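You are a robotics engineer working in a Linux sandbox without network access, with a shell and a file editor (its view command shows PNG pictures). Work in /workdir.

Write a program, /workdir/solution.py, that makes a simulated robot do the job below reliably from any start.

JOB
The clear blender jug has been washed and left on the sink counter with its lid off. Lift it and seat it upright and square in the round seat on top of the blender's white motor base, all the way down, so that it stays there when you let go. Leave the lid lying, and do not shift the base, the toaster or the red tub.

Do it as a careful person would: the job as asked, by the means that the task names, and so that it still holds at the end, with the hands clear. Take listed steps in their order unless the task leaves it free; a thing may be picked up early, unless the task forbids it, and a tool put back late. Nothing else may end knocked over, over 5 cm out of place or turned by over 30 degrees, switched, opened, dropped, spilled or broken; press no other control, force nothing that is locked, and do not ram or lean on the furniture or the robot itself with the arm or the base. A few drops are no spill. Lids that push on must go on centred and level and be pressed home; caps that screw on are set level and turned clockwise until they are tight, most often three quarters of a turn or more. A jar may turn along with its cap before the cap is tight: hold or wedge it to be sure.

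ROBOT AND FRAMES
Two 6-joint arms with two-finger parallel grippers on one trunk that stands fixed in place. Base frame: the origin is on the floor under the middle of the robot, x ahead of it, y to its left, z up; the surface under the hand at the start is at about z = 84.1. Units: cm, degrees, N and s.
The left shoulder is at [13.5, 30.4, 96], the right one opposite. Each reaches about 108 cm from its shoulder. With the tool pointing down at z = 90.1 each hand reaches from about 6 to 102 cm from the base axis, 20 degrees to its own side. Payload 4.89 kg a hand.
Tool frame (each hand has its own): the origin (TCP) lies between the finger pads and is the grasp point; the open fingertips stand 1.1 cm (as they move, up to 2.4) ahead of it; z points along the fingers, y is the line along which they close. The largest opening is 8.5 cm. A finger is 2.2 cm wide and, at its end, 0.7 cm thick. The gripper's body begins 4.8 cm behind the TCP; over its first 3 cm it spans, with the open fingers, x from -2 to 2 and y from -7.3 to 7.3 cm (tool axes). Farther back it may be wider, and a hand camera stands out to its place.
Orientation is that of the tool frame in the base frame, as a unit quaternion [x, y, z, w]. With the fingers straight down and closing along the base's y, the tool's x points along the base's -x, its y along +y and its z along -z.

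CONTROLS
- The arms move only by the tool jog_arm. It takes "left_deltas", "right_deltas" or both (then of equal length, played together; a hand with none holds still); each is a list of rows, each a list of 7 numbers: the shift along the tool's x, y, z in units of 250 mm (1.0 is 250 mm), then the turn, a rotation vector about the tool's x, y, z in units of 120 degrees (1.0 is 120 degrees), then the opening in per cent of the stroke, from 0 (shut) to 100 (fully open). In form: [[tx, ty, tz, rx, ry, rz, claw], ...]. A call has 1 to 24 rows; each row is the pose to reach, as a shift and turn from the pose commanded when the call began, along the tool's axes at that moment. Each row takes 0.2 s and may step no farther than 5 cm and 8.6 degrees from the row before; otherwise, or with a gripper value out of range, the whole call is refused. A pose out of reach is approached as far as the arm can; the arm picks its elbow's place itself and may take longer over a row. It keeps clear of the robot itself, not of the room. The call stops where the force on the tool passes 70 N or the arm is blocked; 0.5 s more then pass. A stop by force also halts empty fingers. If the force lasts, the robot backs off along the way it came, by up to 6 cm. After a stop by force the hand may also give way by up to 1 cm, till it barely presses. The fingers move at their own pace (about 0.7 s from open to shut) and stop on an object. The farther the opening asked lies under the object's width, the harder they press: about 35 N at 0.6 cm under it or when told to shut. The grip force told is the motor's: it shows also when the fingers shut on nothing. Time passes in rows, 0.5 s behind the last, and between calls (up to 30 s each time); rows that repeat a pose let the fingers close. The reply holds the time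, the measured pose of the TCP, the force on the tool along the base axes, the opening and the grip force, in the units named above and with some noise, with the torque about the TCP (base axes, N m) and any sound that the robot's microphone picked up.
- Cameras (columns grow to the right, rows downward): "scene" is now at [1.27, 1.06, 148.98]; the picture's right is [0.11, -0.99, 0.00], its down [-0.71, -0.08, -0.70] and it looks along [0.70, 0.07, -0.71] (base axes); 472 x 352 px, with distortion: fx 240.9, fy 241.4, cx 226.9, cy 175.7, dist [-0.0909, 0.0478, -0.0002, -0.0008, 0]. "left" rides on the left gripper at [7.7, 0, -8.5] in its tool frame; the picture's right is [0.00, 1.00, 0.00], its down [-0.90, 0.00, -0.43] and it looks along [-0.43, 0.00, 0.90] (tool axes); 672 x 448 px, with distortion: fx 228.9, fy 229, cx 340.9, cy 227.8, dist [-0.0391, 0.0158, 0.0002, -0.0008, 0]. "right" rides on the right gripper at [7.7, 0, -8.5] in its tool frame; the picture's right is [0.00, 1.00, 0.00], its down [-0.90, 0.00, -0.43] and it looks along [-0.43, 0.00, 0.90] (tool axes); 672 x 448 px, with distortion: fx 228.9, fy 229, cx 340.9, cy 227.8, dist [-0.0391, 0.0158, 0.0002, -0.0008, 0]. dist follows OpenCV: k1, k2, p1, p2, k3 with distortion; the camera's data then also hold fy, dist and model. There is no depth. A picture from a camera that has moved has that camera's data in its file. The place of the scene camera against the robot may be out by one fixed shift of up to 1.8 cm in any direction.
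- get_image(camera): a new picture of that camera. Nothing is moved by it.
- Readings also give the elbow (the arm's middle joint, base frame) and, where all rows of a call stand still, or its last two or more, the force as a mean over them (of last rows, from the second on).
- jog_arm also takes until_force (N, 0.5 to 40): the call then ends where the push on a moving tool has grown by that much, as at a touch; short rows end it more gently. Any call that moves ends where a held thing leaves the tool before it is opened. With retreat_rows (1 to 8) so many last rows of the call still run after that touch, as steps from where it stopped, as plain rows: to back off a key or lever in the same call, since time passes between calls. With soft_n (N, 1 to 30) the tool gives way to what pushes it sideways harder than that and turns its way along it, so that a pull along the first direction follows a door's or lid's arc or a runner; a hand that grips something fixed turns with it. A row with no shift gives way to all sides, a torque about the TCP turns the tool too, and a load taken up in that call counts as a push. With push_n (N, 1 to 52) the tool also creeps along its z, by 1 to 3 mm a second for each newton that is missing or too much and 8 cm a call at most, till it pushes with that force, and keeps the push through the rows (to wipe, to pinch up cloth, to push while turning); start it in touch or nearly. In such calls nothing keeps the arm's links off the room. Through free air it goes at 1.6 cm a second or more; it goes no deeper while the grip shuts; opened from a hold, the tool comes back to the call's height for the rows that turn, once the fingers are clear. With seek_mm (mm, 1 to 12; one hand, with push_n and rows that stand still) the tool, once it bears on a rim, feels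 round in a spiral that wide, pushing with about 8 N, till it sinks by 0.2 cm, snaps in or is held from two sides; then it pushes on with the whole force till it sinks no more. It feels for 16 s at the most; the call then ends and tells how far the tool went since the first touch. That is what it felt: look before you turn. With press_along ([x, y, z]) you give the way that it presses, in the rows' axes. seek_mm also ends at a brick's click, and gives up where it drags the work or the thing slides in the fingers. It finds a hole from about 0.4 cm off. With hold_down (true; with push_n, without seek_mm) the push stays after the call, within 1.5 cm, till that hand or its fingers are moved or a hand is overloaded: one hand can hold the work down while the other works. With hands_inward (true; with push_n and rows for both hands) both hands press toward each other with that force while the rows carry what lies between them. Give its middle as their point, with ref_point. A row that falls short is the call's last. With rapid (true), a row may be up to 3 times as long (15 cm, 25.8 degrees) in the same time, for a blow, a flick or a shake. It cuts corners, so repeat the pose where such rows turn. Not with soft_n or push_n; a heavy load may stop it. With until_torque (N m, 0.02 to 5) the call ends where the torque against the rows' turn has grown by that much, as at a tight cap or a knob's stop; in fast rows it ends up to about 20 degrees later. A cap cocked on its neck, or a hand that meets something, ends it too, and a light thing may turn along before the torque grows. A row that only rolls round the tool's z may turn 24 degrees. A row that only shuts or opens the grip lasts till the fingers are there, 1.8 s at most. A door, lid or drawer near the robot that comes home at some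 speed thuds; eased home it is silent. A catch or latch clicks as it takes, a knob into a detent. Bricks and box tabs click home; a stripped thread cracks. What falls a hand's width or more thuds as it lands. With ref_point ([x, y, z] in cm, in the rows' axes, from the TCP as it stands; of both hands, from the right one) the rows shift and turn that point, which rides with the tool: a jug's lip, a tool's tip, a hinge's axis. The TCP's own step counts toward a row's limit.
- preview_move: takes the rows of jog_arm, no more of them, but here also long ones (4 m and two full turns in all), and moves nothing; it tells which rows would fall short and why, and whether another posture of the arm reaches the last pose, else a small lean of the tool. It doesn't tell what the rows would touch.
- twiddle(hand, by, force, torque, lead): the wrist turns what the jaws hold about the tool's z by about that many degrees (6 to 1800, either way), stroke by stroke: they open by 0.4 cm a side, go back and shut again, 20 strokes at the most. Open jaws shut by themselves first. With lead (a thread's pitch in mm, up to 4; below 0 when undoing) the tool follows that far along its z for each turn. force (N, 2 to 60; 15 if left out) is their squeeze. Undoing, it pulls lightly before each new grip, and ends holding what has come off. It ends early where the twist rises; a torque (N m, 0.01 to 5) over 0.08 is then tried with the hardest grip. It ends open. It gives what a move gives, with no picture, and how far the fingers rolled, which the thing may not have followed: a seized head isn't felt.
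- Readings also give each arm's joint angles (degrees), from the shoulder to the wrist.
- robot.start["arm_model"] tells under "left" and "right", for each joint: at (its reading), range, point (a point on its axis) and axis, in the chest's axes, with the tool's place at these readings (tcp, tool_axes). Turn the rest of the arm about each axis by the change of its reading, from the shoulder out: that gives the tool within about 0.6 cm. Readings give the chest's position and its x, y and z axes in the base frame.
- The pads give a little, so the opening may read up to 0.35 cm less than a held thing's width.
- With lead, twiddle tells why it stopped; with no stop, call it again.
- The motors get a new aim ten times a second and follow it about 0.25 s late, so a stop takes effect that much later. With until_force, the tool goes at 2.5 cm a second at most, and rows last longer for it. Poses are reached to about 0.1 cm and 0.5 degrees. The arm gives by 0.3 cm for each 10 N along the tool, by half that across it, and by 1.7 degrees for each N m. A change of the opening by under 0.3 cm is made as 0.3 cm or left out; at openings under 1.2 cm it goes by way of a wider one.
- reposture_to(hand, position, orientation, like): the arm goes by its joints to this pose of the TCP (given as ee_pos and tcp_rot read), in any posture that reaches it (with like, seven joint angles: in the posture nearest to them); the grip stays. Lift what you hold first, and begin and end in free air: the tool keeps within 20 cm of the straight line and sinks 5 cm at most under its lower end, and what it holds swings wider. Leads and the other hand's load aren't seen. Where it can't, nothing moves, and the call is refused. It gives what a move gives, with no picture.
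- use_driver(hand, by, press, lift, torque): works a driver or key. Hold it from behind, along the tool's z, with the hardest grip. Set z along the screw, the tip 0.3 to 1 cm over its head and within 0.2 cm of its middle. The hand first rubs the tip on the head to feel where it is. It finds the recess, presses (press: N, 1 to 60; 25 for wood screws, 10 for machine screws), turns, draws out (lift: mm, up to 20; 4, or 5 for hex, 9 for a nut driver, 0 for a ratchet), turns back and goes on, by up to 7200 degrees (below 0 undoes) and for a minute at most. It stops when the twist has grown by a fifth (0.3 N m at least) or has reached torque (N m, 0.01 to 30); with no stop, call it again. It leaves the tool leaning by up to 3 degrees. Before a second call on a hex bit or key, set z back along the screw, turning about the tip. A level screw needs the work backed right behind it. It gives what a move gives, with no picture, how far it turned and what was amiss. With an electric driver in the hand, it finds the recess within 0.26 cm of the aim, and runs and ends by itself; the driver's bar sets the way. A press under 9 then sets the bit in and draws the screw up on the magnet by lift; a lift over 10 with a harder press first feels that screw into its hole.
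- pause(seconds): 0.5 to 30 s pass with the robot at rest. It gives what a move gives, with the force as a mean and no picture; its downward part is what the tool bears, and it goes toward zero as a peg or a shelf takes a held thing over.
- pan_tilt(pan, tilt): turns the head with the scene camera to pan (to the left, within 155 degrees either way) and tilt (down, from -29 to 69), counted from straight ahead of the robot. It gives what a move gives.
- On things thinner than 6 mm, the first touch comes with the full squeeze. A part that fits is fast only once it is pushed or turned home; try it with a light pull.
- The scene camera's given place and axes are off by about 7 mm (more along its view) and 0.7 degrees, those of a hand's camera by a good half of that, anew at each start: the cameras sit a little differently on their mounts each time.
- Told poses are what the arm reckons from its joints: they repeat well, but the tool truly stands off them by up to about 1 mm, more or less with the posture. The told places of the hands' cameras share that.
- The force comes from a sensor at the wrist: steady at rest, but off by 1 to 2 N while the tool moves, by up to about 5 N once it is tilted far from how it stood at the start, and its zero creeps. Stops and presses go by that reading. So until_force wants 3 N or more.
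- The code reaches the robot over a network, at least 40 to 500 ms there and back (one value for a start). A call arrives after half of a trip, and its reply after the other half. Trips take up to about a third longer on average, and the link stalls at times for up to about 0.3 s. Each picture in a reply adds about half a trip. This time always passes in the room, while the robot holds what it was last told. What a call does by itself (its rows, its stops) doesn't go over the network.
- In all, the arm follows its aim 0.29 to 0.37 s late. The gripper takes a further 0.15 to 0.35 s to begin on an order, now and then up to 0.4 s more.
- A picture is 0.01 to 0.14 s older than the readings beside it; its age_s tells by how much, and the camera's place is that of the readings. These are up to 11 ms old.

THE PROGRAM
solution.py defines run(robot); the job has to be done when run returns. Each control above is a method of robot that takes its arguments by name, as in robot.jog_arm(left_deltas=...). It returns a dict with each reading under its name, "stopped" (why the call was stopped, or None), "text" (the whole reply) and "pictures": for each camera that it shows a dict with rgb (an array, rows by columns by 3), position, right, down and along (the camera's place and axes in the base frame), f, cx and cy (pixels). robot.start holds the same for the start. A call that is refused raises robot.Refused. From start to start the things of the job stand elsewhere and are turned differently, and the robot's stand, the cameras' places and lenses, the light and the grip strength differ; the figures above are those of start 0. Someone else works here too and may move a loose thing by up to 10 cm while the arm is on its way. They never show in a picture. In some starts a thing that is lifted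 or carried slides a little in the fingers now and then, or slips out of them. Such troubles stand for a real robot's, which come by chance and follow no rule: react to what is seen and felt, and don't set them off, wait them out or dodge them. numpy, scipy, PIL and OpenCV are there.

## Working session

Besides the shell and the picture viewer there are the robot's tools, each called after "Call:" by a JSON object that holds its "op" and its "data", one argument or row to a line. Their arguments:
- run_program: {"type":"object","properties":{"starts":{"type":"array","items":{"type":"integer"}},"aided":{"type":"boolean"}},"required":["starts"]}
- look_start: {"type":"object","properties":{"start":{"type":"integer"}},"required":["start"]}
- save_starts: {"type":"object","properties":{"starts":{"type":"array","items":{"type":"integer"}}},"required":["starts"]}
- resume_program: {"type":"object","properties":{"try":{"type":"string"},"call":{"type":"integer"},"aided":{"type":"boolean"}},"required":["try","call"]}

Start 0 reads:
time_s: 0.0
left_ee_pos: [34.29, 44.35, 125.66]
left_tcp_rot: [0.0, 1.0, 0.0, 0.0]
left_force: [0.0, 0.0, 0.0]
left_torque: [0.0, 0.0, 0.0]
left_grip_width: 8.52
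left_gripper_force: 0.0
left_joint angles: [-32.9, -28.8, 0.0, 93.7, 64.9, 90.0, -32.9]
left_elbow: [-10.78, 30.29, 133.2]
right_ee_pos: [38.79, -1.25, 119.19]
right_tcp_rot: [-0.001, 1.0, -0.001, 0.001]
right_force: [0.0, 0.0, 0.0]
right_torque: [0.0, 0.0, 0.0]
right_grip_width: 8.52
right_gripper_force: 0.0
right_joint angles: [36.4, 2.2, 0.0, 80.6, 82.8, 90.1, 36.3]
right_elbow: [6.9, -40.39, 138.5]
chest position: [0.0, -0.01, 95.98]
chest axes: [[1.0, 0.0, 0.0], [0.0, 1.0, 0.0], [0.0, 0.0, 1.0]]
head pan, tilt: [6.1, 45.4]
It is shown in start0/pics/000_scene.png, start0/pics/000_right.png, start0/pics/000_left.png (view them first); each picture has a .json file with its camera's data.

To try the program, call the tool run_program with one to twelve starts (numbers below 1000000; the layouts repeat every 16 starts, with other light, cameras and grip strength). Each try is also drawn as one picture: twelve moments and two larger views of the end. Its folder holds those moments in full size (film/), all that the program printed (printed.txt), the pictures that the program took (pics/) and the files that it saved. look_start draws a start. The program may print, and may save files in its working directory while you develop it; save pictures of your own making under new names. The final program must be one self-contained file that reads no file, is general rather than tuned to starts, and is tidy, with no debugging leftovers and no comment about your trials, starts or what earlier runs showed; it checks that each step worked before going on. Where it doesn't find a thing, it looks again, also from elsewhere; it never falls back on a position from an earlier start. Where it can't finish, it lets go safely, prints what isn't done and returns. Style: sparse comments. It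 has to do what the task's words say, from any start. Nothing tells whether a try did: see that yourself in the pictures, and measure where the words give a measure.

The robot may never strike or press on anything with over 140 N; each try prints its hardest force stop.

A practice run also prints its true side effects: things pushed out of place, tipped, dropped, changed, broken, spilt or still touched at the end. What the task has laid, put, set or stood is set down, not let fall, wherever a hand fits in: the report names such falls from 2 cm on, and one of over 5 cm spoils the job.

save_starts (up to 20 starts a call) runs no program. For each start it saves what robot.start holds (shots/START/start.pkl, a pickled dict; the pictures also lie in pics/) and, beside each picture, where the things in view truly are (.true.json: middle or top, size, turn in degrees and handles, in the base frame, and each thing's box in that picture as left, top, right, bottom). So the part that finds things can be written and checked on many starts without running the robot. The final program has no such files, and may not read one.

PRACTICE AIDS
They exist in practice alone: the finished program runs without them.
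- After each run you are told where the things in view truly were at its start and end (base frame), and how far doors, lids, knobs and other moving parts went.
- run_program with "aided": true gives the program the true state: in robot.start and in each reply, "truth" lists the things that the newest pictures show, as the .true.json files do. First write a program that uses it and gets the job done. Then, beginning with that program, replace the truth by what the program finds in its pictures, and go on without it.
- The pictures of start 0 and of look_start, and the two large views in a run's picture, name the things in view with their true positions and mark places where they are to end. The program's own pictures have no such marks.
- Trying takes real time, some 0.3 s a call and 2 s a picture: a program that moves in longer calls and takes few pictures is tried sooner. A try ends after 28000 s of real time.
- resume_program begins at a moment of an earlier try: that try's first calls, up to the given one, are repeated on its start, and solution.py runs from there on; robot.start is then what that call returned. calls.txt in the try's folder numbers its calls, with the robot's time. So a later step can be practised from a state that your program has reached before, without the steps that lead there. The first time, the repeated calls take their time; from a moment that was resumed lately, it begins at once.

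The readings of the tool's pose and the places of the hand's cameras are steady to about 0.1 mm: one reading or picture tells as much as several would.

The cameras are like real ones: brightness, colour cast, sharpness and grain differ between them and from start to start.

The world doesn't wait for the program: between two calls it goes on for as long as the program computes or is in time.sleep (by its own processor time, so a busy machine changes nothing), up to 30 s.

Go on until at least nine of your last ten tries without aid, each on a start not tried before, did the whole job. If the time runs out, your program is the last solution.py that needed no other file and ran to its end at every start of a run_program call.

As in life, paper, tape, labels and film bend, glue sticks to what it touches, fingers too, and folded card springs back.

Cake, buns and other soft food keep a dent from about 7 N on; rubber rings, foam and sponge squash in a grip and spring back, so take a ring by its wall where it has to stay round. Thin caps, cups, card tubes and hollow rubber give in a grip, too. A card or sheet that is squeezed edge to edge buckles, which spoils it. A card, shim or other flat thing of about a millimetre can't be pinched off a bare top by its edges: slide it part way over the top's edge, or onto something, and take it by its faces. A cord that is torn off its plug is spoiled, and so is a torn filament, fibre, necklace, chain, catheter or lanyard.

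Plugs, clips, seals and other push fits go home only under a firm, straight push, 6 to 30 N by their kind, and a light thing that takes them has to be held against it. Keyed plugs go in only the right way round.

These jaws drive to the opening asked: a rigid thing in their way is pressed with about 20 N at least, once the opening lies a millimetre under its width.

```bash
cd /workdir; ls -laR . | head -50; cat start0/pics/*.json; python3 -c "import numpy, scipy, cv2, PIL; print(numpy.__version__, scipy.__version__, cv2.__version__, PIL.__version__)"; nproc; free -g
```

```text
.:
total 16
drwxr-xr-x  4 agent agent 4096 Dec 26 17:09 .
drwxr-xr-x 22 root  root  4096 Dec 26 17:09 ..
drwxr-xr-x  2 agent agent 4096 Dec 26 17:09 pics
drwxr-xr-x  3 agent agent 4096 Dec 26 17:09 start0

./pics:
total 8
drwxr-xr-x 2 agent agent 4096 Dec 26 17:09 .
drwxr-xr-x 4 agent agent 4096 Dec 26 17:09 ..

./start0:
total 12
drwxr-xr-x 3 agent agent 4096 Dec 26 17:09 .
drwxr-xr-x 4 agent agent 4096 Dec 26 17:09 ..
drwxr-xr-x 2 agent agent 4096 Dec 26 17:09 pics

./start0/pics:
total 1104
drwxr-xr-x 2 agent agent   4096 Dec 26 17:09 .
drwxr-xr-x 3 agent agent   4096 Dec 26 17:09 ..
-rw-r--r-- 1 agent agent    270 Jan  1  1970 000_left.json
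-rw-r--r-- 1 agent agent 400191 Jan  1  1970 000_left.png
-rw-r--r-- 1 agent agent    268 Jan  1  1970 000_right.json
-rw-r--r-- 1 agent agent 466130 Jan  1  1970 000_right.png
-rw-r--r-- 1 agent agent    274 Jan  1  1970 000_scene.json
-rw-r--r-- 1 agent agent 239541 Jan  1  1970 000_scene.png
{"position": [26.6, 44.28, 134.03], "right": [0.0001, 1.0, 0.001], "down": [0.9029, -0.0005, 0.4298], "along": [0.4298, 0.0008, -0.9029], "f": 228.9, "cx": 340.9, "cy": 227.8, "fy": 229.0, "dist": [-0.0391, 0.0158, 0.0002, -0.0008, 0], "model": "radial", "age_s": 0.109}{"position": [31.1, -1.19, 127.73], "right": [-0.0008, 1.0, 0.0], "down": [0.9022, 0.0007, 0.4311], "along": [0.4311, 0.0004, -0.9022], "f": 228.9, "cx": 340.9, "cy": 227.8, "fy": 229.0, "dist": [-0.0391, 0.0158, 0.0002, -0.0008, 0], "model": "radial", "age_s": 0.108}{"position": [1.27, 1.06, 148.98], "right": [0.1065, -0.9943, 0.0], "down": [-0.7083, -0.0759, -0.7018], "along": [0.6978, 0.0747, -0.7124], "f": 240.9, "cx": 226.9, "cy": 175.7, "fy": 241.4, "dist": [-0.0909, 0.0478, -0.0002, -0.0008, 0], "model": "radial", "age_s": 0.111}2.3.5 1.16.1 4.12.0 12.3.0
2
               total        used        free      shared  buff/cache   available
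Mem:               3           0           3           0           0           3
Swap:              0           0           0
```

View /workdir/start0/pics/000_scene.png

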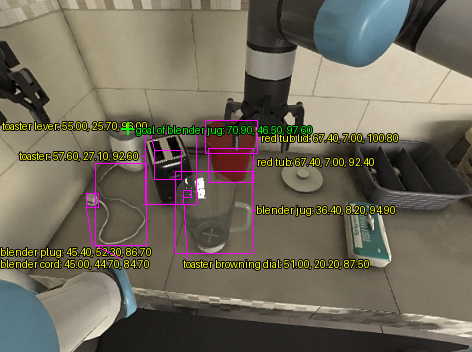

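View /workdir/start0/pics/000_right.png

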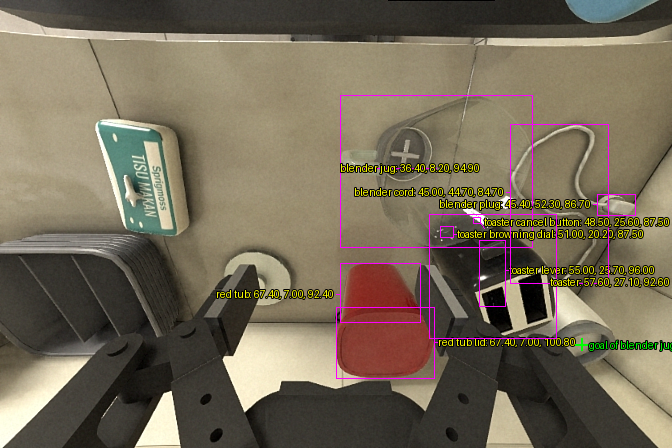

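View /workdir/start0/pics/000_left.png

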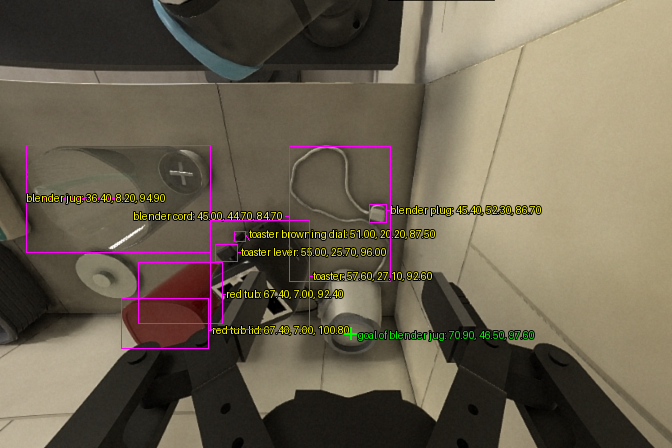

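Call:
{"op": "save_starts", "data": {
  "starts": [0,1,2,3,4,5,6,7,8,9,10,11,12,13,14,15]
}}

```text
shots/0: start.pkl, pics/000_scene.true.json, pics/000_right.true.json, pics/000_left.true.json
shots/1: start.pkl, pics/000_scene.true.json, pics/000_right.true.json, pics/000_left.true.json
shots/2: start.pkl, pics/000_scene.true.json, pics/000_right.true.json, pics/000_left.true.json
shots/3: start.pkl, pics/000_scene.true.json, pics/000_right.true.json, pics/000_left.true.json
shots/4: start.pkl, pics/000_scene.true.json, pics/000_right.true.json, pics/000_left.true.json
shots/5: start.pkl, pics/000_scene.true.json, pics/000_right.true.json, pics/000_left.true.json
shots/6: start.pkl, pics/000_scene.true.json, pics/000_right.true.json, pics/000_left.true.json
shots/7: start.pkl, pics/000_scene.true.json, pics/000_right.true.json, pics/000_left.true.json
shots/8: start.pkl, pics/000_scene.true.json, pics/000_right.true.json, pics/000_left.true.json
shots/9: start.pkl, pics/000_scene.true.json, pics/000_right.true.json, pics/000_left.true.json
shots/10: start.pkl, pics/000_scene.true.json, pics/000_right.true.json, pics/000_left.true.json
shots/11: start.pkl, pics/000_scene.true.json, pics/000_right.true.json, pics/000_left.true.json
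shots/12: start.pkl, pics/000_scene.true.json, pics/000_right.true.json, pics/000_left.true.json
shots/13: start.pkl, pics/000_scene.true.json, pics/000_right.true.json, pics/000_left.true.json
shots/14: start.pkl, pics/000_scene.true.json, pics/000_right.true.json, pics/000_left.true.json
shots/15: start.pkl, pics/000_scene.true.json, pics/000_right.true.json, pics/000_left.true.json
```

```bash
cd /workdir; ls shots/0 shots/0/pics; cat shots/0/pics/000_scene.true.json; echo; cat shots/0/pics/000_left.true.json; python3 -c "
import pickle
s=pickle.load(open('shots/0/start.pkl','rb'))
for k,v in s.items():
    if k=='pictures':
        for c,p in v.items():
            print(c,{a:(b if a!='rgb' else b.shape) for a,b in p.items()})
    else: print(k,repr(v))
"
```

```text
shots/0:
pics
start.pkl

shots/0/pics:
000_left.json
000_left.png
000_left.true.json
000_right.json
000_right.png
000_right.true.json
000_scene.json
000_scene.png
000_scene.true.json
{"time_s": 0.0, "things": [{"name": "blender jug", "centre": [36.4, 8.2, 94.9], "size": [19.0, 14.1, 21.5], "yaw": -95.0, "tilt": 0, "foot_top_z": [84.1, 105.6], "box": [175, 171, 252, 253]}, {"name": "blender seat", "top": [70.9, 46.5, 97.6], "size": [9.0, 9.0], "yaw": -25.0}, {"name": "red tub lid", "centre": [67.4, 7.0, 100.8], "size": [17.1, 17.1, 0.4], "yaw": 0.0, "tilt": 0, "foot_top_z": [100.6, 101.0], "box": [205, 120, 257, 153]}, {"name": "toaster lever", "centre": [55.0, 25.7, 96.0], "handles": [[48.7, 22.4, 98.8]], "moves": "slides", "axis": [0.0, 0.0, -1.0], "now": -0.0, "shut_open": [0.0, 6.8], "box": [154, 150, 181, 179]}, {"name": "toaster browning dial", "centre": [51.0, 20.2, 87.5], "handles": [[50.9, 20.1, 87.5]], "moves": "turns", "axis": [0.88, 0.47, 0.0], "pivot": [51.5, 20.4, 87.5], "now": 100.0, "shut_open":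 [0.0, 250.0], "box": [183, 190, 191, 197]}, {"name": "blender plug", "centre": [45.4, 52.3, 86.7], "size": [3.6, 3.6, 5.3], "yaw": -9.0, "tilt": 13, "foot_top_z": [83.7, 89.7], "box": [86, 193, 98, 207]}, {"name": "red tub", "centre": [67.4, 7.0, 92.4], "size": [16.5, 16.5, 16.5], "yaw": 0.0, "tilt": 0, "foot_top_z": [84.1, 100.6], "box": [208, 148, 253, 182]}, {"name": "blender cord", "centre": [45.0, 44.7, 84.7], "corners": [[56.1, 56.1, 84.6], [31.6, 41.6, 84.4], [40.2, 32.6, 84.4], [64.9, 51.5, 86.1]], "top_z": 87.7, "box": [95, 163, 146, 245]}, {"name": "toaster cancel button", "centre": [48.5, 25.6, 87.5], "handles": [[48.3, 25.6, 87.5]], "moves": "slides", "axis": [0.88, 0.47, 0.0], "now": -0.0, "shut_open": [0.0, 0.2]}, {"name": "toaster", "centre": [57.6, 27.1, 92.6], "size": [13.5, 17.0, 17.0], "yaw": -62.0, "tilt": 0, "foot_top_z": [84.1, 101.1], "box": [145, 133, 196, 204]}]}
{"time_s": 0.0, "things": [{"name": "blender jug", "centre": [36.4, 8.2, 94.9], "size": [19.0, 14.1, 21.5], "yaw": -95.0, "tilt": 0, "foot_top_z": [84.1, 105.6], "box": [26, 145, 210, 252]}, {"name": "blender seat", "top": [70.9, 46.5, 97.6], "size": [9.0, 9.0], "yaw": -25.0}, {"name": "red tub lid", "centre": [67.4, 7.0, 100.8], "size": [17.1, 17.1, 0.4], "yaw": 0.0, "tilt": 0, "foot_top_z": [100.6, 101.0], "box": [121, 298, 208, 348]}, {"name": "toaster lever", "centre": [55.0, 25.7, 96.0], "handles": [[48.7, 22.4, 98.8]], "moves": "slides", "axis": [0.0, 0.0, -1.0], "now": -0.0, "shut_open": [0.0, 6.8], "box": [215, 244, 237, 261]}, {"name": "toaster browning dial", "centre": [51.0, 20.2, 87.5], "handles": [[50.9, 20.1, 87.5]], "moves": "turns", "axis": [0.88, 0.47, 0.0], "pivot": [51.5, 20.4, 87.5], "now": 100.0, "shut_open": [0.0, 250.0], "box": [234, 231, 245, 241]}, {"name": "blender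 plug", "centre": [45.4, 52.3, 86.7], "size": [3.6, 3.6, 5.3], "yaw": -9.0, "tilt": 13, "foot_top_z": [83.7, 89.7], "box": [369, 204, 386, 222]}, {"name": "red tub", "centre": [67.4, 7.0, 92.4], "size": [16.5, 16.5, 16.5], "yaw": 0.0, "tilt": 0, "foot_top_z": [84.1, 100.6], "box": [138, 262, 222, 323]}, {"name": "blender cord", "centre": [45.0, 44.7, 84.7], "corners": [[56.1, 56.1, 84.6], [31.6, 41.6, 84.4], [40.2, 32.6, 84.4], [64.9, 51.5, 86.1]], "top_z": 87.7, "box": [289, 146, 390, 281]}, {"name": "toaster cancel button", "centre": [48.5, 25.6, 87.5], "handles": [[48.3, 25.6, 87.5]], "moves": "slides", "axis": [0.88, 0.47, 0.0], "now": -0.0, "shut_open": [0.0, 0.2]}, {"name": "toaster", "centre": [57.6, 27.1, 92.6], "size": [13.5, 17.0, 17.0], "yaw": -62.0, "tilt": 0, "foot_top_z": [84.1, 101.1], "box": [210, 220, 309, 329]}]}stopped None
text 'time_s: 0.0\nleft_ee_pos: [34.29, 44.35, 125.66]\nleft_tcp_rot: [0.0, 1.0, 0.0, 0.0]\nleft_force: [0.0, 0.0, 0.0]\nleft_torque: [0.0, 0.0, 0.0]\nleft_grip_width: 8.52\nleft_gripper_force: 0.0\nleft_joint angles: [-32.9, -28.8, 0.0, 93.7, 64.9, 90.0, -32.9]\nleft_elbow: [-10.78, 30.29, 133.2]\nright_ee_pos: [38.79, -1.25, 119.19]\nright_tcp_rot: [-0.001, 1.0, -0.001, 0.001]\nright_force: [0.0, 0.0, 0.0]\nright_torque: [0.0, 0.0, 0.0]\nright_grip_width: 8.52\nright_gripper_force: 0.0\nright_joint angles: [36.4, 2.2, 0.0, 80.6, 82.8, 90.1, 36.3]\nright_elbow: [6.9, -40.39, 138.5]\nchest position: [0.0, -0.01, 95.98]\nchest axes: [[1.0, 0.0, 0.0], [0.0, 1.0, 0.0], [0.0, 0.0, 1.0]]\nhead pan, tilt: [6.1, 45.4]'
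time_s 0.0
left_ee_pos [34.29, 44.35, 125.66]
left_tcp_rot [0.0, 1.0, 0.0, 0.0]
left_force [0.0, 0.0, 0.0]
left_torque [0.0, 0.0, 0.0]
left_grip_width 8.52
left_gripper_force 0.0
left_joint angles [-32.9, -28.8, 0.0, 93.7, 64.9, 90.0, -32.9]
left_elbow [-10.78, 30.29, 133.2]
right_ee_pos [38.79, -1.25, 119.19]
right_tcp_rot [-0.001, 1.0, -0.001, 0.001]
right_force [0.0, 0.0, 0.0]
right_torque [0.0, 0.0, 0.0]
right_grip_width 8.52
right_gripper_force 0.0
right_joint angles [36.4, 2.2, 0.0, 80.6, 82.8, 90.1, 36.3]
right_elbow [6.9, -40.39, 138.5]
chest position [0.0, -0.01, 95.98]
chest axes [[1.0, 0.0, 0.0], [0.0, 1.0, 0.0], [0.0, 0.0, 1.0]]
head pan, tilt [6.1, 45.4]
scene {'position': array([  1.27,   1.06, 148.98]), 'right': array([ 0.1065, -0.9943,  0.    ]), 'down': array([-0.7083, -0.0759, -0.7018]), 'along': array([ 0.6978,  0.0747, -0.7124]), 'f': 240.9, 'cx': 226.9, 'cy': 175.7, 'fy': 241.4, 'dist': array([-0.0909,  0.0478, -0.0002, -0.0008,  0.    ]), 'model': 'radial', 'age_s': 0.111, 'rgb': (352, 472, 3)}
right {'position': array([ 31.1 ,  -1.19, 127.73]), 'right': array([-8.e-04,  1.e+00,  0.e+00]), 'down': array([9.022e-01, 7.000e-04, 4.311e-01]), 'along': array([ 4.311e-01,  4.000e-04, -9.022e-01]), 'f': 228.9, 'cx': 340.9, 'cy': 227.8, 'fy': 229.0, 'dist': array([-0.0391,  0.0158,  0.0002, -0.0008,  0.    ]), 'model': 'radial', 'age_s': 0.108, 'rgb': (448, 672, 3)}
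left {'position': array([ 26.6 ,  44.28, 134.03]), 'right': array([1.e-04, 1.e+00, 1.e-03]), 'down': array([ 9.029e-01, -5.000e-04,  4.298e-01]), 'along': array([ 4.298e-01,  8.000e-04, -9.029e-01]), 'f': 228.9, 'cx': 340.9, 'cy': 227.8, 'fy': 229.0, 'dist': array([-0.0391,  0.0158,  0.0002, -0.0008,  0.    ]), 'model': 'radial', 'age_s': 0.109, 'rgb': (448, 672, 3)}
arm_model {'left': {'at': [-32.89, -28.78, 0.0, 93.71, 64.9, 90.0, -32.88], 'range': [[-170.0, 170.0], [-95.0, 112.0], [0.0, 0.0], [2.0, 164.0], [-66.0, 273.0], [-170.0, 170.0], [-175.0, 175.0]], 'point': [[6.0, 42.0, 0.0], [13.49, 30.41, 0.0], [13.49, 30.41, 0.0], [-10.8, 30.3, 37.25], [19.01, 49.58, 53.86], [25.91, 38.92, 53.86], [34.3, 44.34, 43.86]], 'axis': [[0.0, 0.0, -1.0], [-0.543, 0.8398, 0.0], [0.0, 0.0, 0.0], [-0.543, 0.8398, 0.0], [0.543, -0.8398, 0.0], [0.8398, 0.543, -0.0004], [0.0004, 0.0002, 1.0]], 'slides': [False, False, False, False, False, False, False], 'tcp': [34.3, 44.34, 29.65], 'tool_axes': [[-1.0, 0.0, 0.0004], [0.0, 1.0, -0.0002], [-0.0004, -0.0002, -1.0]]}, 'right': {'at': [36.39, 2.25, 0.0, 80.56, 82.83, 90.09, 36.34], 'range': [[-170.0, 170.0], [-95.0, 112.0], [0.0, 0.0], [2.0, 164.0], [-66.0, 273.0], [-170.0, 170.0], [-175.0, 175.0]], 'point': [[6.0, -42.0, 0.0], [-2.19, -30.89, 0.0], [-2.19, -30.89, 0.0], [6.93, -40.45, 42.47], [38.23, -17.37, 47.38], [30.7, -7.15, 47.38], [38.76, -1.23, 37.38]], 'axis': [[0.0, 0.0, 1.0], [-0.5933, 0.805, 0.0], [0.0, 0.0, 0.0], [-0.5933, 0.805, 0.0], [0.5933, -0.805, 0.0], [-0.805, -0.5933, -0.0004], [0.0013, -0.0011, -1.0]], 'slides': [False, False, False, False, False, False, False], 'tcp': [38.78, -1.24, 23.17], 'tool_axes': [[-1.0, -0.0009, -0.0013], [-0.0009, 1.0, -0.0011], [0.0013, -0.0011, -1.0]]}}
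```

```bash
cd /workdir; mkdir -p dev; cat > dev/lay.py <<'E'
import pickle, json, numpy as np, cv2,sys
for s in range(16):
    st=pickle.load(open(f'shots/{s}/start.pkl','rb'))
    T={}
    for c in ['scene','left','right']:
        for t in json.load(open(f'shots/{s}/pics/000_{c}.true.json'))['things']: T[t['name']]=t
    j=T.get('blender jug'); b=T.get('blender seat')
    print(s,'jug',j['centre'],j['size'],j['yaw'],j['foot_top_z'],'seat',b and (b['top'],b['size'],b['yaw']),'toaster',T['toaster']['centre'],T['toaster']['size'],T['toaster']['yaw'],'tub',T['red tub']['centre'],T['red tub']['size'],T['red tub']['yaw'])
    print('    L',st['left_ee_pos'],'R',st['right_ee_pos'],st['head pan, tilt'],st['chest position'],[k for k in T if 'toaster' not in k and 'tub' not in k])
ims=[cv2.cvtColor(pickle.load(open(f'shots/{s}/start.pkl','rb'))['pictures']['scene']['rgb'],cv2.COLOR_RGB2BGR) for s in range(16)]
cv2.imwrite('dev/m.png',np.vstack([np.hstack(ims[i*4:i*4+4]) for i in range(4)]))
E
python3 dev/lay.py
```

```text
0 jug [36.4, 8.2, 94.9] [19.0, 14.1, 21.5] -95.0 [84.1, 105.6] seat ([70.9, 46.5, 97.6], [9.0, 9.0], -25.0) toaster [57.6, 27.1, 92.6] [13.5, 17.0, 17.0] -62.0 tub [67.4, 7.0, 92.4] [16.5, 16.5, 16.5] 0.0
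    L [34.29, 44.35, 125.66] R [38.79, -1.25, 119.19] [6.1, 45.4] [0.0, -0.01, 95.98] ['blender jug', 'blender seat', 'blender plug', 'blender cord']Traceback (most recent call last):
  File "/workdir/dev/lay.py", line 8, in <module>
    print(s,'jug',j['centre'],j['size'],j['yaw'],j['foot_top_z'],'seat',b and (b['top'],b['size'],b['yaw']),'toaster',T['toaster']['centre'],T['toaster']['size'],T['toaster']['yaw'],'tub',T['red tub']['centre'],T['red tub']['size'],T['red tub']['yaw'])
                                                                                                                      ~^^^^^^^^^^^
KeyError: 'toaster'
```

View /workdir/dev/m.png

```text
The path /workdir/dev/m.png does not exist. Please provide a valid path.
```

```bash
cd /workdir; cat > dev/lay.py <<'E'
import pickle, json, numpy as np, cv2,sys
for s in range(16):
    st=pickle.load(open(f'shots/{s}/start.pkl','rb'))
    T={}
    for c in ['scene','left','right']:
        for t in json.load(open(f'shots/{s}/pics/000_{c}.true.json'))['things']: T[t['name']]=t
    print(s,'    L',st['left_ee_pos'],'R',st['right_ee_pos'],st['head pan, tilt'],st['chest position'])
    for k,t in T.items():
        if any(w in k for w in ['lever','dial','button','plug','cord','tub lid']): continue
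        print('      ',k,t.get('centre',t.get('top')),t.get('size'),t.get('yaw'),t.get('foot_top_z'))
ims=[cv2.cvtColor(pickle.load(open(f'shots/{s}/start.pkl','rb'))['pictures']['scene']['rgb'],cv2.COLOR_RGB2BGR) for s in range(16)]
cv2.imwrite('dev/m.png',np.vstack([np.hstack(ims[i*4:i*4+4]) for i in range(4)]))
E
python3 dev/lay.py
```

```text
0     L [34.29, 44.35, 125.66] R [38.79, -1.25, 119.19] [6.1, 45.4] [0.0, -0.01, 95.98]
       blender jug [36.4, 8.2, 94.9] [19.0, 14.1, 21.5] -95.0 [84.1, 105.6]
       blender seat [70.9, 46.5, 97.6] [9.0, 9.0] -25.0 None
       red tub [67.4, 7.0, 92.4] [16.5, 16.5, 16.5] 0.0 [84.1, 100.6]
       toaster [57.6, 27.1, 92.6] [13.5, 17.0, 17.0] -62.0 [84.1, 101.1]
1     L [33.78, 44.73, 126.91] R [38.72, 2.88, 121.63] [15.1, 37.3] [-0.01, -0.02, 95.99]
       blender jug [47.0, 28.7, 94.9] [19.0, 14.1, 21.5] -109.0 [84.1, 105.6]
       blender seat [90.9, 61.5, 97.6] [9.0, 9.0] -25.0 None
2     L [38.73, 59.55, 118.79] R [38.13, 7.12, 116.6] [41.6, 39.9] [0.01, -0.0, 96.01]
       blender jug [52.9, 31.8, 94.9] [19.0, 14.1, 21.5] 88.0 [84.1, 105.6]
       blender seat [90.9, 56.5, 97.6] [9.0, 9.0] -25.0 None
3     L [38.87, 52.08, 123.14] R [38.79, -0.11, 121.08] [22.8, 38.1] [0.01, -0.01, 96.0]
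       blender jug [52.3, 20.5, 94.9] [19.0, 14.1, 21.5] 48.0 [84.1, 105.6]
       blender seat [90.9, 56.5, 97.6] [9.0, 9.0] -25.0 None
4     L [39.3, 39.97, 124.15] R [38.74, 1.93, 127.39] [7.3, 50.4] [-0.01, 0.01, 95.99]
       blender jug [33.8, 11.2, 94.9] [19.0, 14.1, 21.5] 108.0 [84.1, 105.6]
       blender seat [70.9, 46.5, 97.6] [9.0, 9.0] -25.0 None
       toaster [57.6, 27.1, 92.6] [13.5, 17.0, 17.0] -62.0 [84.1, 101.1]
5     L [36.72, 42.34, 122.97] R [38.68, 3.93, 120.57] [43.8, 45.0] [-0.01, -0.03, 96.01]
       blender jug [52.9, 29.9, 94.9] [19.0, 14.1, 21.5] 90.0 [84.1, 105.6]
       blender seat [90.9, 56.5, 97.6] [9.0, 9.0] -25.0 None
6     L [22.22, 31.8, 128.17] R [38.73, 1.7, 125.5] [7.2, 40.5] [-0.01, 0.0, 96.02]
       blender jug [50.7, 19.0, 94.9] [19.0, 14.1, 21.5] -69.0 [84.1, 105.6]
       blender seat [90.9, 56.5, 97.6] [9.0, 9.0] -25.0 None
7     L [36.47, 48.14, 119.31] R [38.79, 0.46, 121.96] [16.3, 47.6] [-0.01, -0.02, 96.0]
       blender jug [48.2, 26.9, 94.9] [19.0, 14.1, 21.5] -16.0 [84.1, 105.6]
       blender seat [85.9, 56.5, 97.6] [9.0, 9.0] -25.0 None
8     L [26.86, 39.1, 123.77] R [38.21, 6.47, 123.77] [27.1, 45.0] [-0.0, 0.01, 95.98]
       blender jug [47.9, 32.4, 94.9] [19.0, 14.1, 21.5] -152.0 [84.1, 105.6]
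       blender seat [85.9, 61.5, 97.6] [9.0, 9.0] -25.0 None
9     L [49.97, 55.22, 121.98] R [38.72, 2.64, 119.87] [23.2, 40.6] [0.01, -0.0, 95.99]
       blender jug [50.8, 27.3, 94.9] [19.0, 14.1, 21.5] -157.0 [84.1, 105.6]
       blender seat [90.9, 56.5, 97.6] [9.0, 9.0] -25.0 None
10     L [39.44, 39.84, 124.67] R [38.76, 0.15, 119.29] [10.5, 48.5] [0.0, -0.02, 96.0]
       blender jug [29.3, 10.7, 94.9] [19.0, 14.1, 21.5] 27.0 [84.1, 105.6]
       blender seat [70.9, 46.5, 97.6] [9.0, 9.0] -25.0 None
       toaster [57.6, 27.1, 92.6] [13.5, 17.0, 17.0] -62.0 [84.1, 101.1]
       red tub [67.4, 7.0, 92.4] [16.5, 16.5, 16.5] 0.0 [84.1, 100.6]
11     L [42.82, 50.67, 120.07] R [38.54, 3.88, 118.69] [27.8, 40.7] [-0.0, 0.01, 96.0]
       blender jug [58.2, 23.8, 94.9] [19.0, 14.1, 21.5] -89.0 [84.1, 105.6]
       blender seat [90.9, 56.5, 97.6] [9.0, 9.0] -25.0 None
12     L [22.38, 31.73, 128.84] R [38.61, 3.5, 121.42] [17.8, 50.4] [-0.02, 0.0, 95.99]
       blender jug [31.4, 13.6, 94.9] [19.0, 14.1, 21.5] 37.0 [84.1, 105.6]
       blender seat [70.9, 46.5, 97.6] [9.0, 9.0] -25.0 None
       red tub [67.4, 7.0, 92.4] [16.5, 16.5, 16.5] 0.0 [84.1, 100.6]
       toaster [57.6, 27.1, 92.6] [13.5, 17.0, 17.0] -62.0 [84.1, 101.1]
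13     L [37.75, 41.44, 126.93] R [38.15, 7.13, 116.6] [39.4, 46.7] [-0.01, -0.01, 95.98]
       blender jug [47.2, 27.4, 94.9] [19.0, 14.1, 21.5] 114.0 [84.1, 105.6]
       blender seat [90.9, 56.5, 97.6] [9.0, 9.0] -25.0 None
14     L [41.4, 60.36, 124.99] R [38.33, 6.01, 116.63] [30.6, 41.1] [-0.0, -0.01, 96.02]
       blender jug [52.2, 24.6, 94.9] [19.0, 14.1, 21.5] 40.0 [84.1, 105.6]
       blender seat [90.9, 56.5, 97.6] [9.0, 9.0] -25.0 None
15     L [39.28, 40.02, 129.49] R [38.61, 3.81, 121.17] [32.9, 55.0] [0.01, 0.0, 96.0]
       blender jug [33.3, 11.7, 94.9] [19.0, 14.1, 21.5] 124.0 [84.1, 105.6]
       blender seat [70.9, 46.5, 97.6] [9.0, 9.0] -25.0 None
       red tub [67.4, 7.0, 92.4] [16.5, 16.5, 16.5] 0.0 [84.1, 100.6]
       toaster [57.6, 27.1, 92.6] [13.5, 17.0, 17.0] -62.0 [84.1, 101.1]
```

View /workdir/dev/m.png

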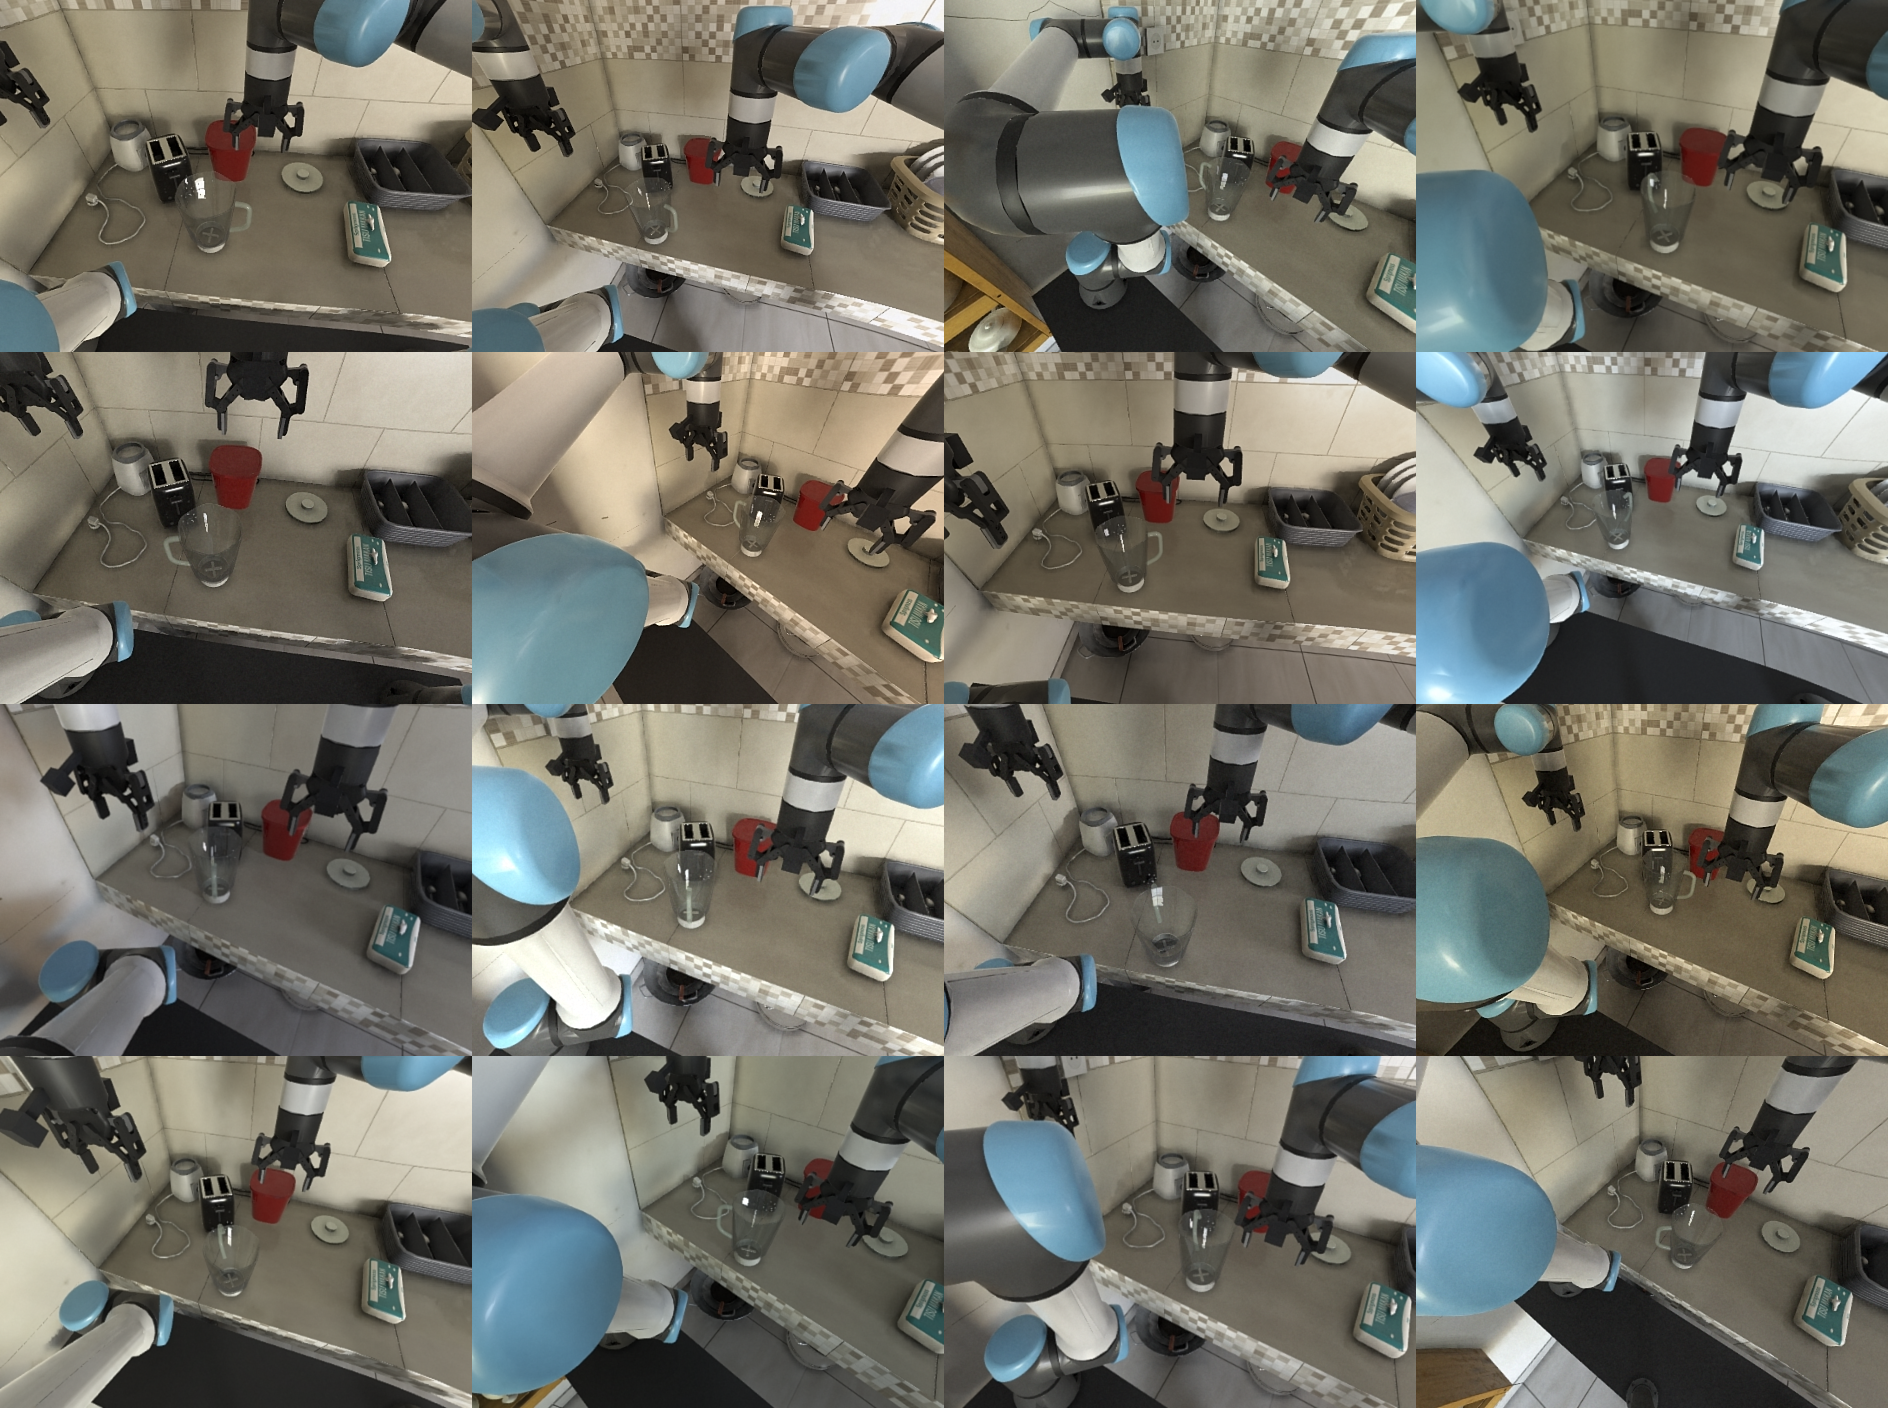

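```bash
cd /workdir; cat > dev/mont.py <<'E'
import pickle, numpy as np, cv2,sys
cam=sys.argv[1]; ss=list(map(int,sys.argv[2:]))
ims=[cv2.cvtColor(pickle.load(open(f'shots/{s}/start.pkl','rb'))['pictures'][cam]['rgb'],cv2.COLOR_RGB2BGR) for s in ss]
cv2.imwrite(f'dev/m_{cam}.png',np.vstack([np.hstack(ims[i*3:i*3+3]) for i in range(len(ims)//3)]))
E
python3 dev/mont.py left 0 1 2 3 4 8 9 10 13; python3 dev/mont.py right 0 1 2 3 4 8 10 12 15
```

```text
(no output)
```

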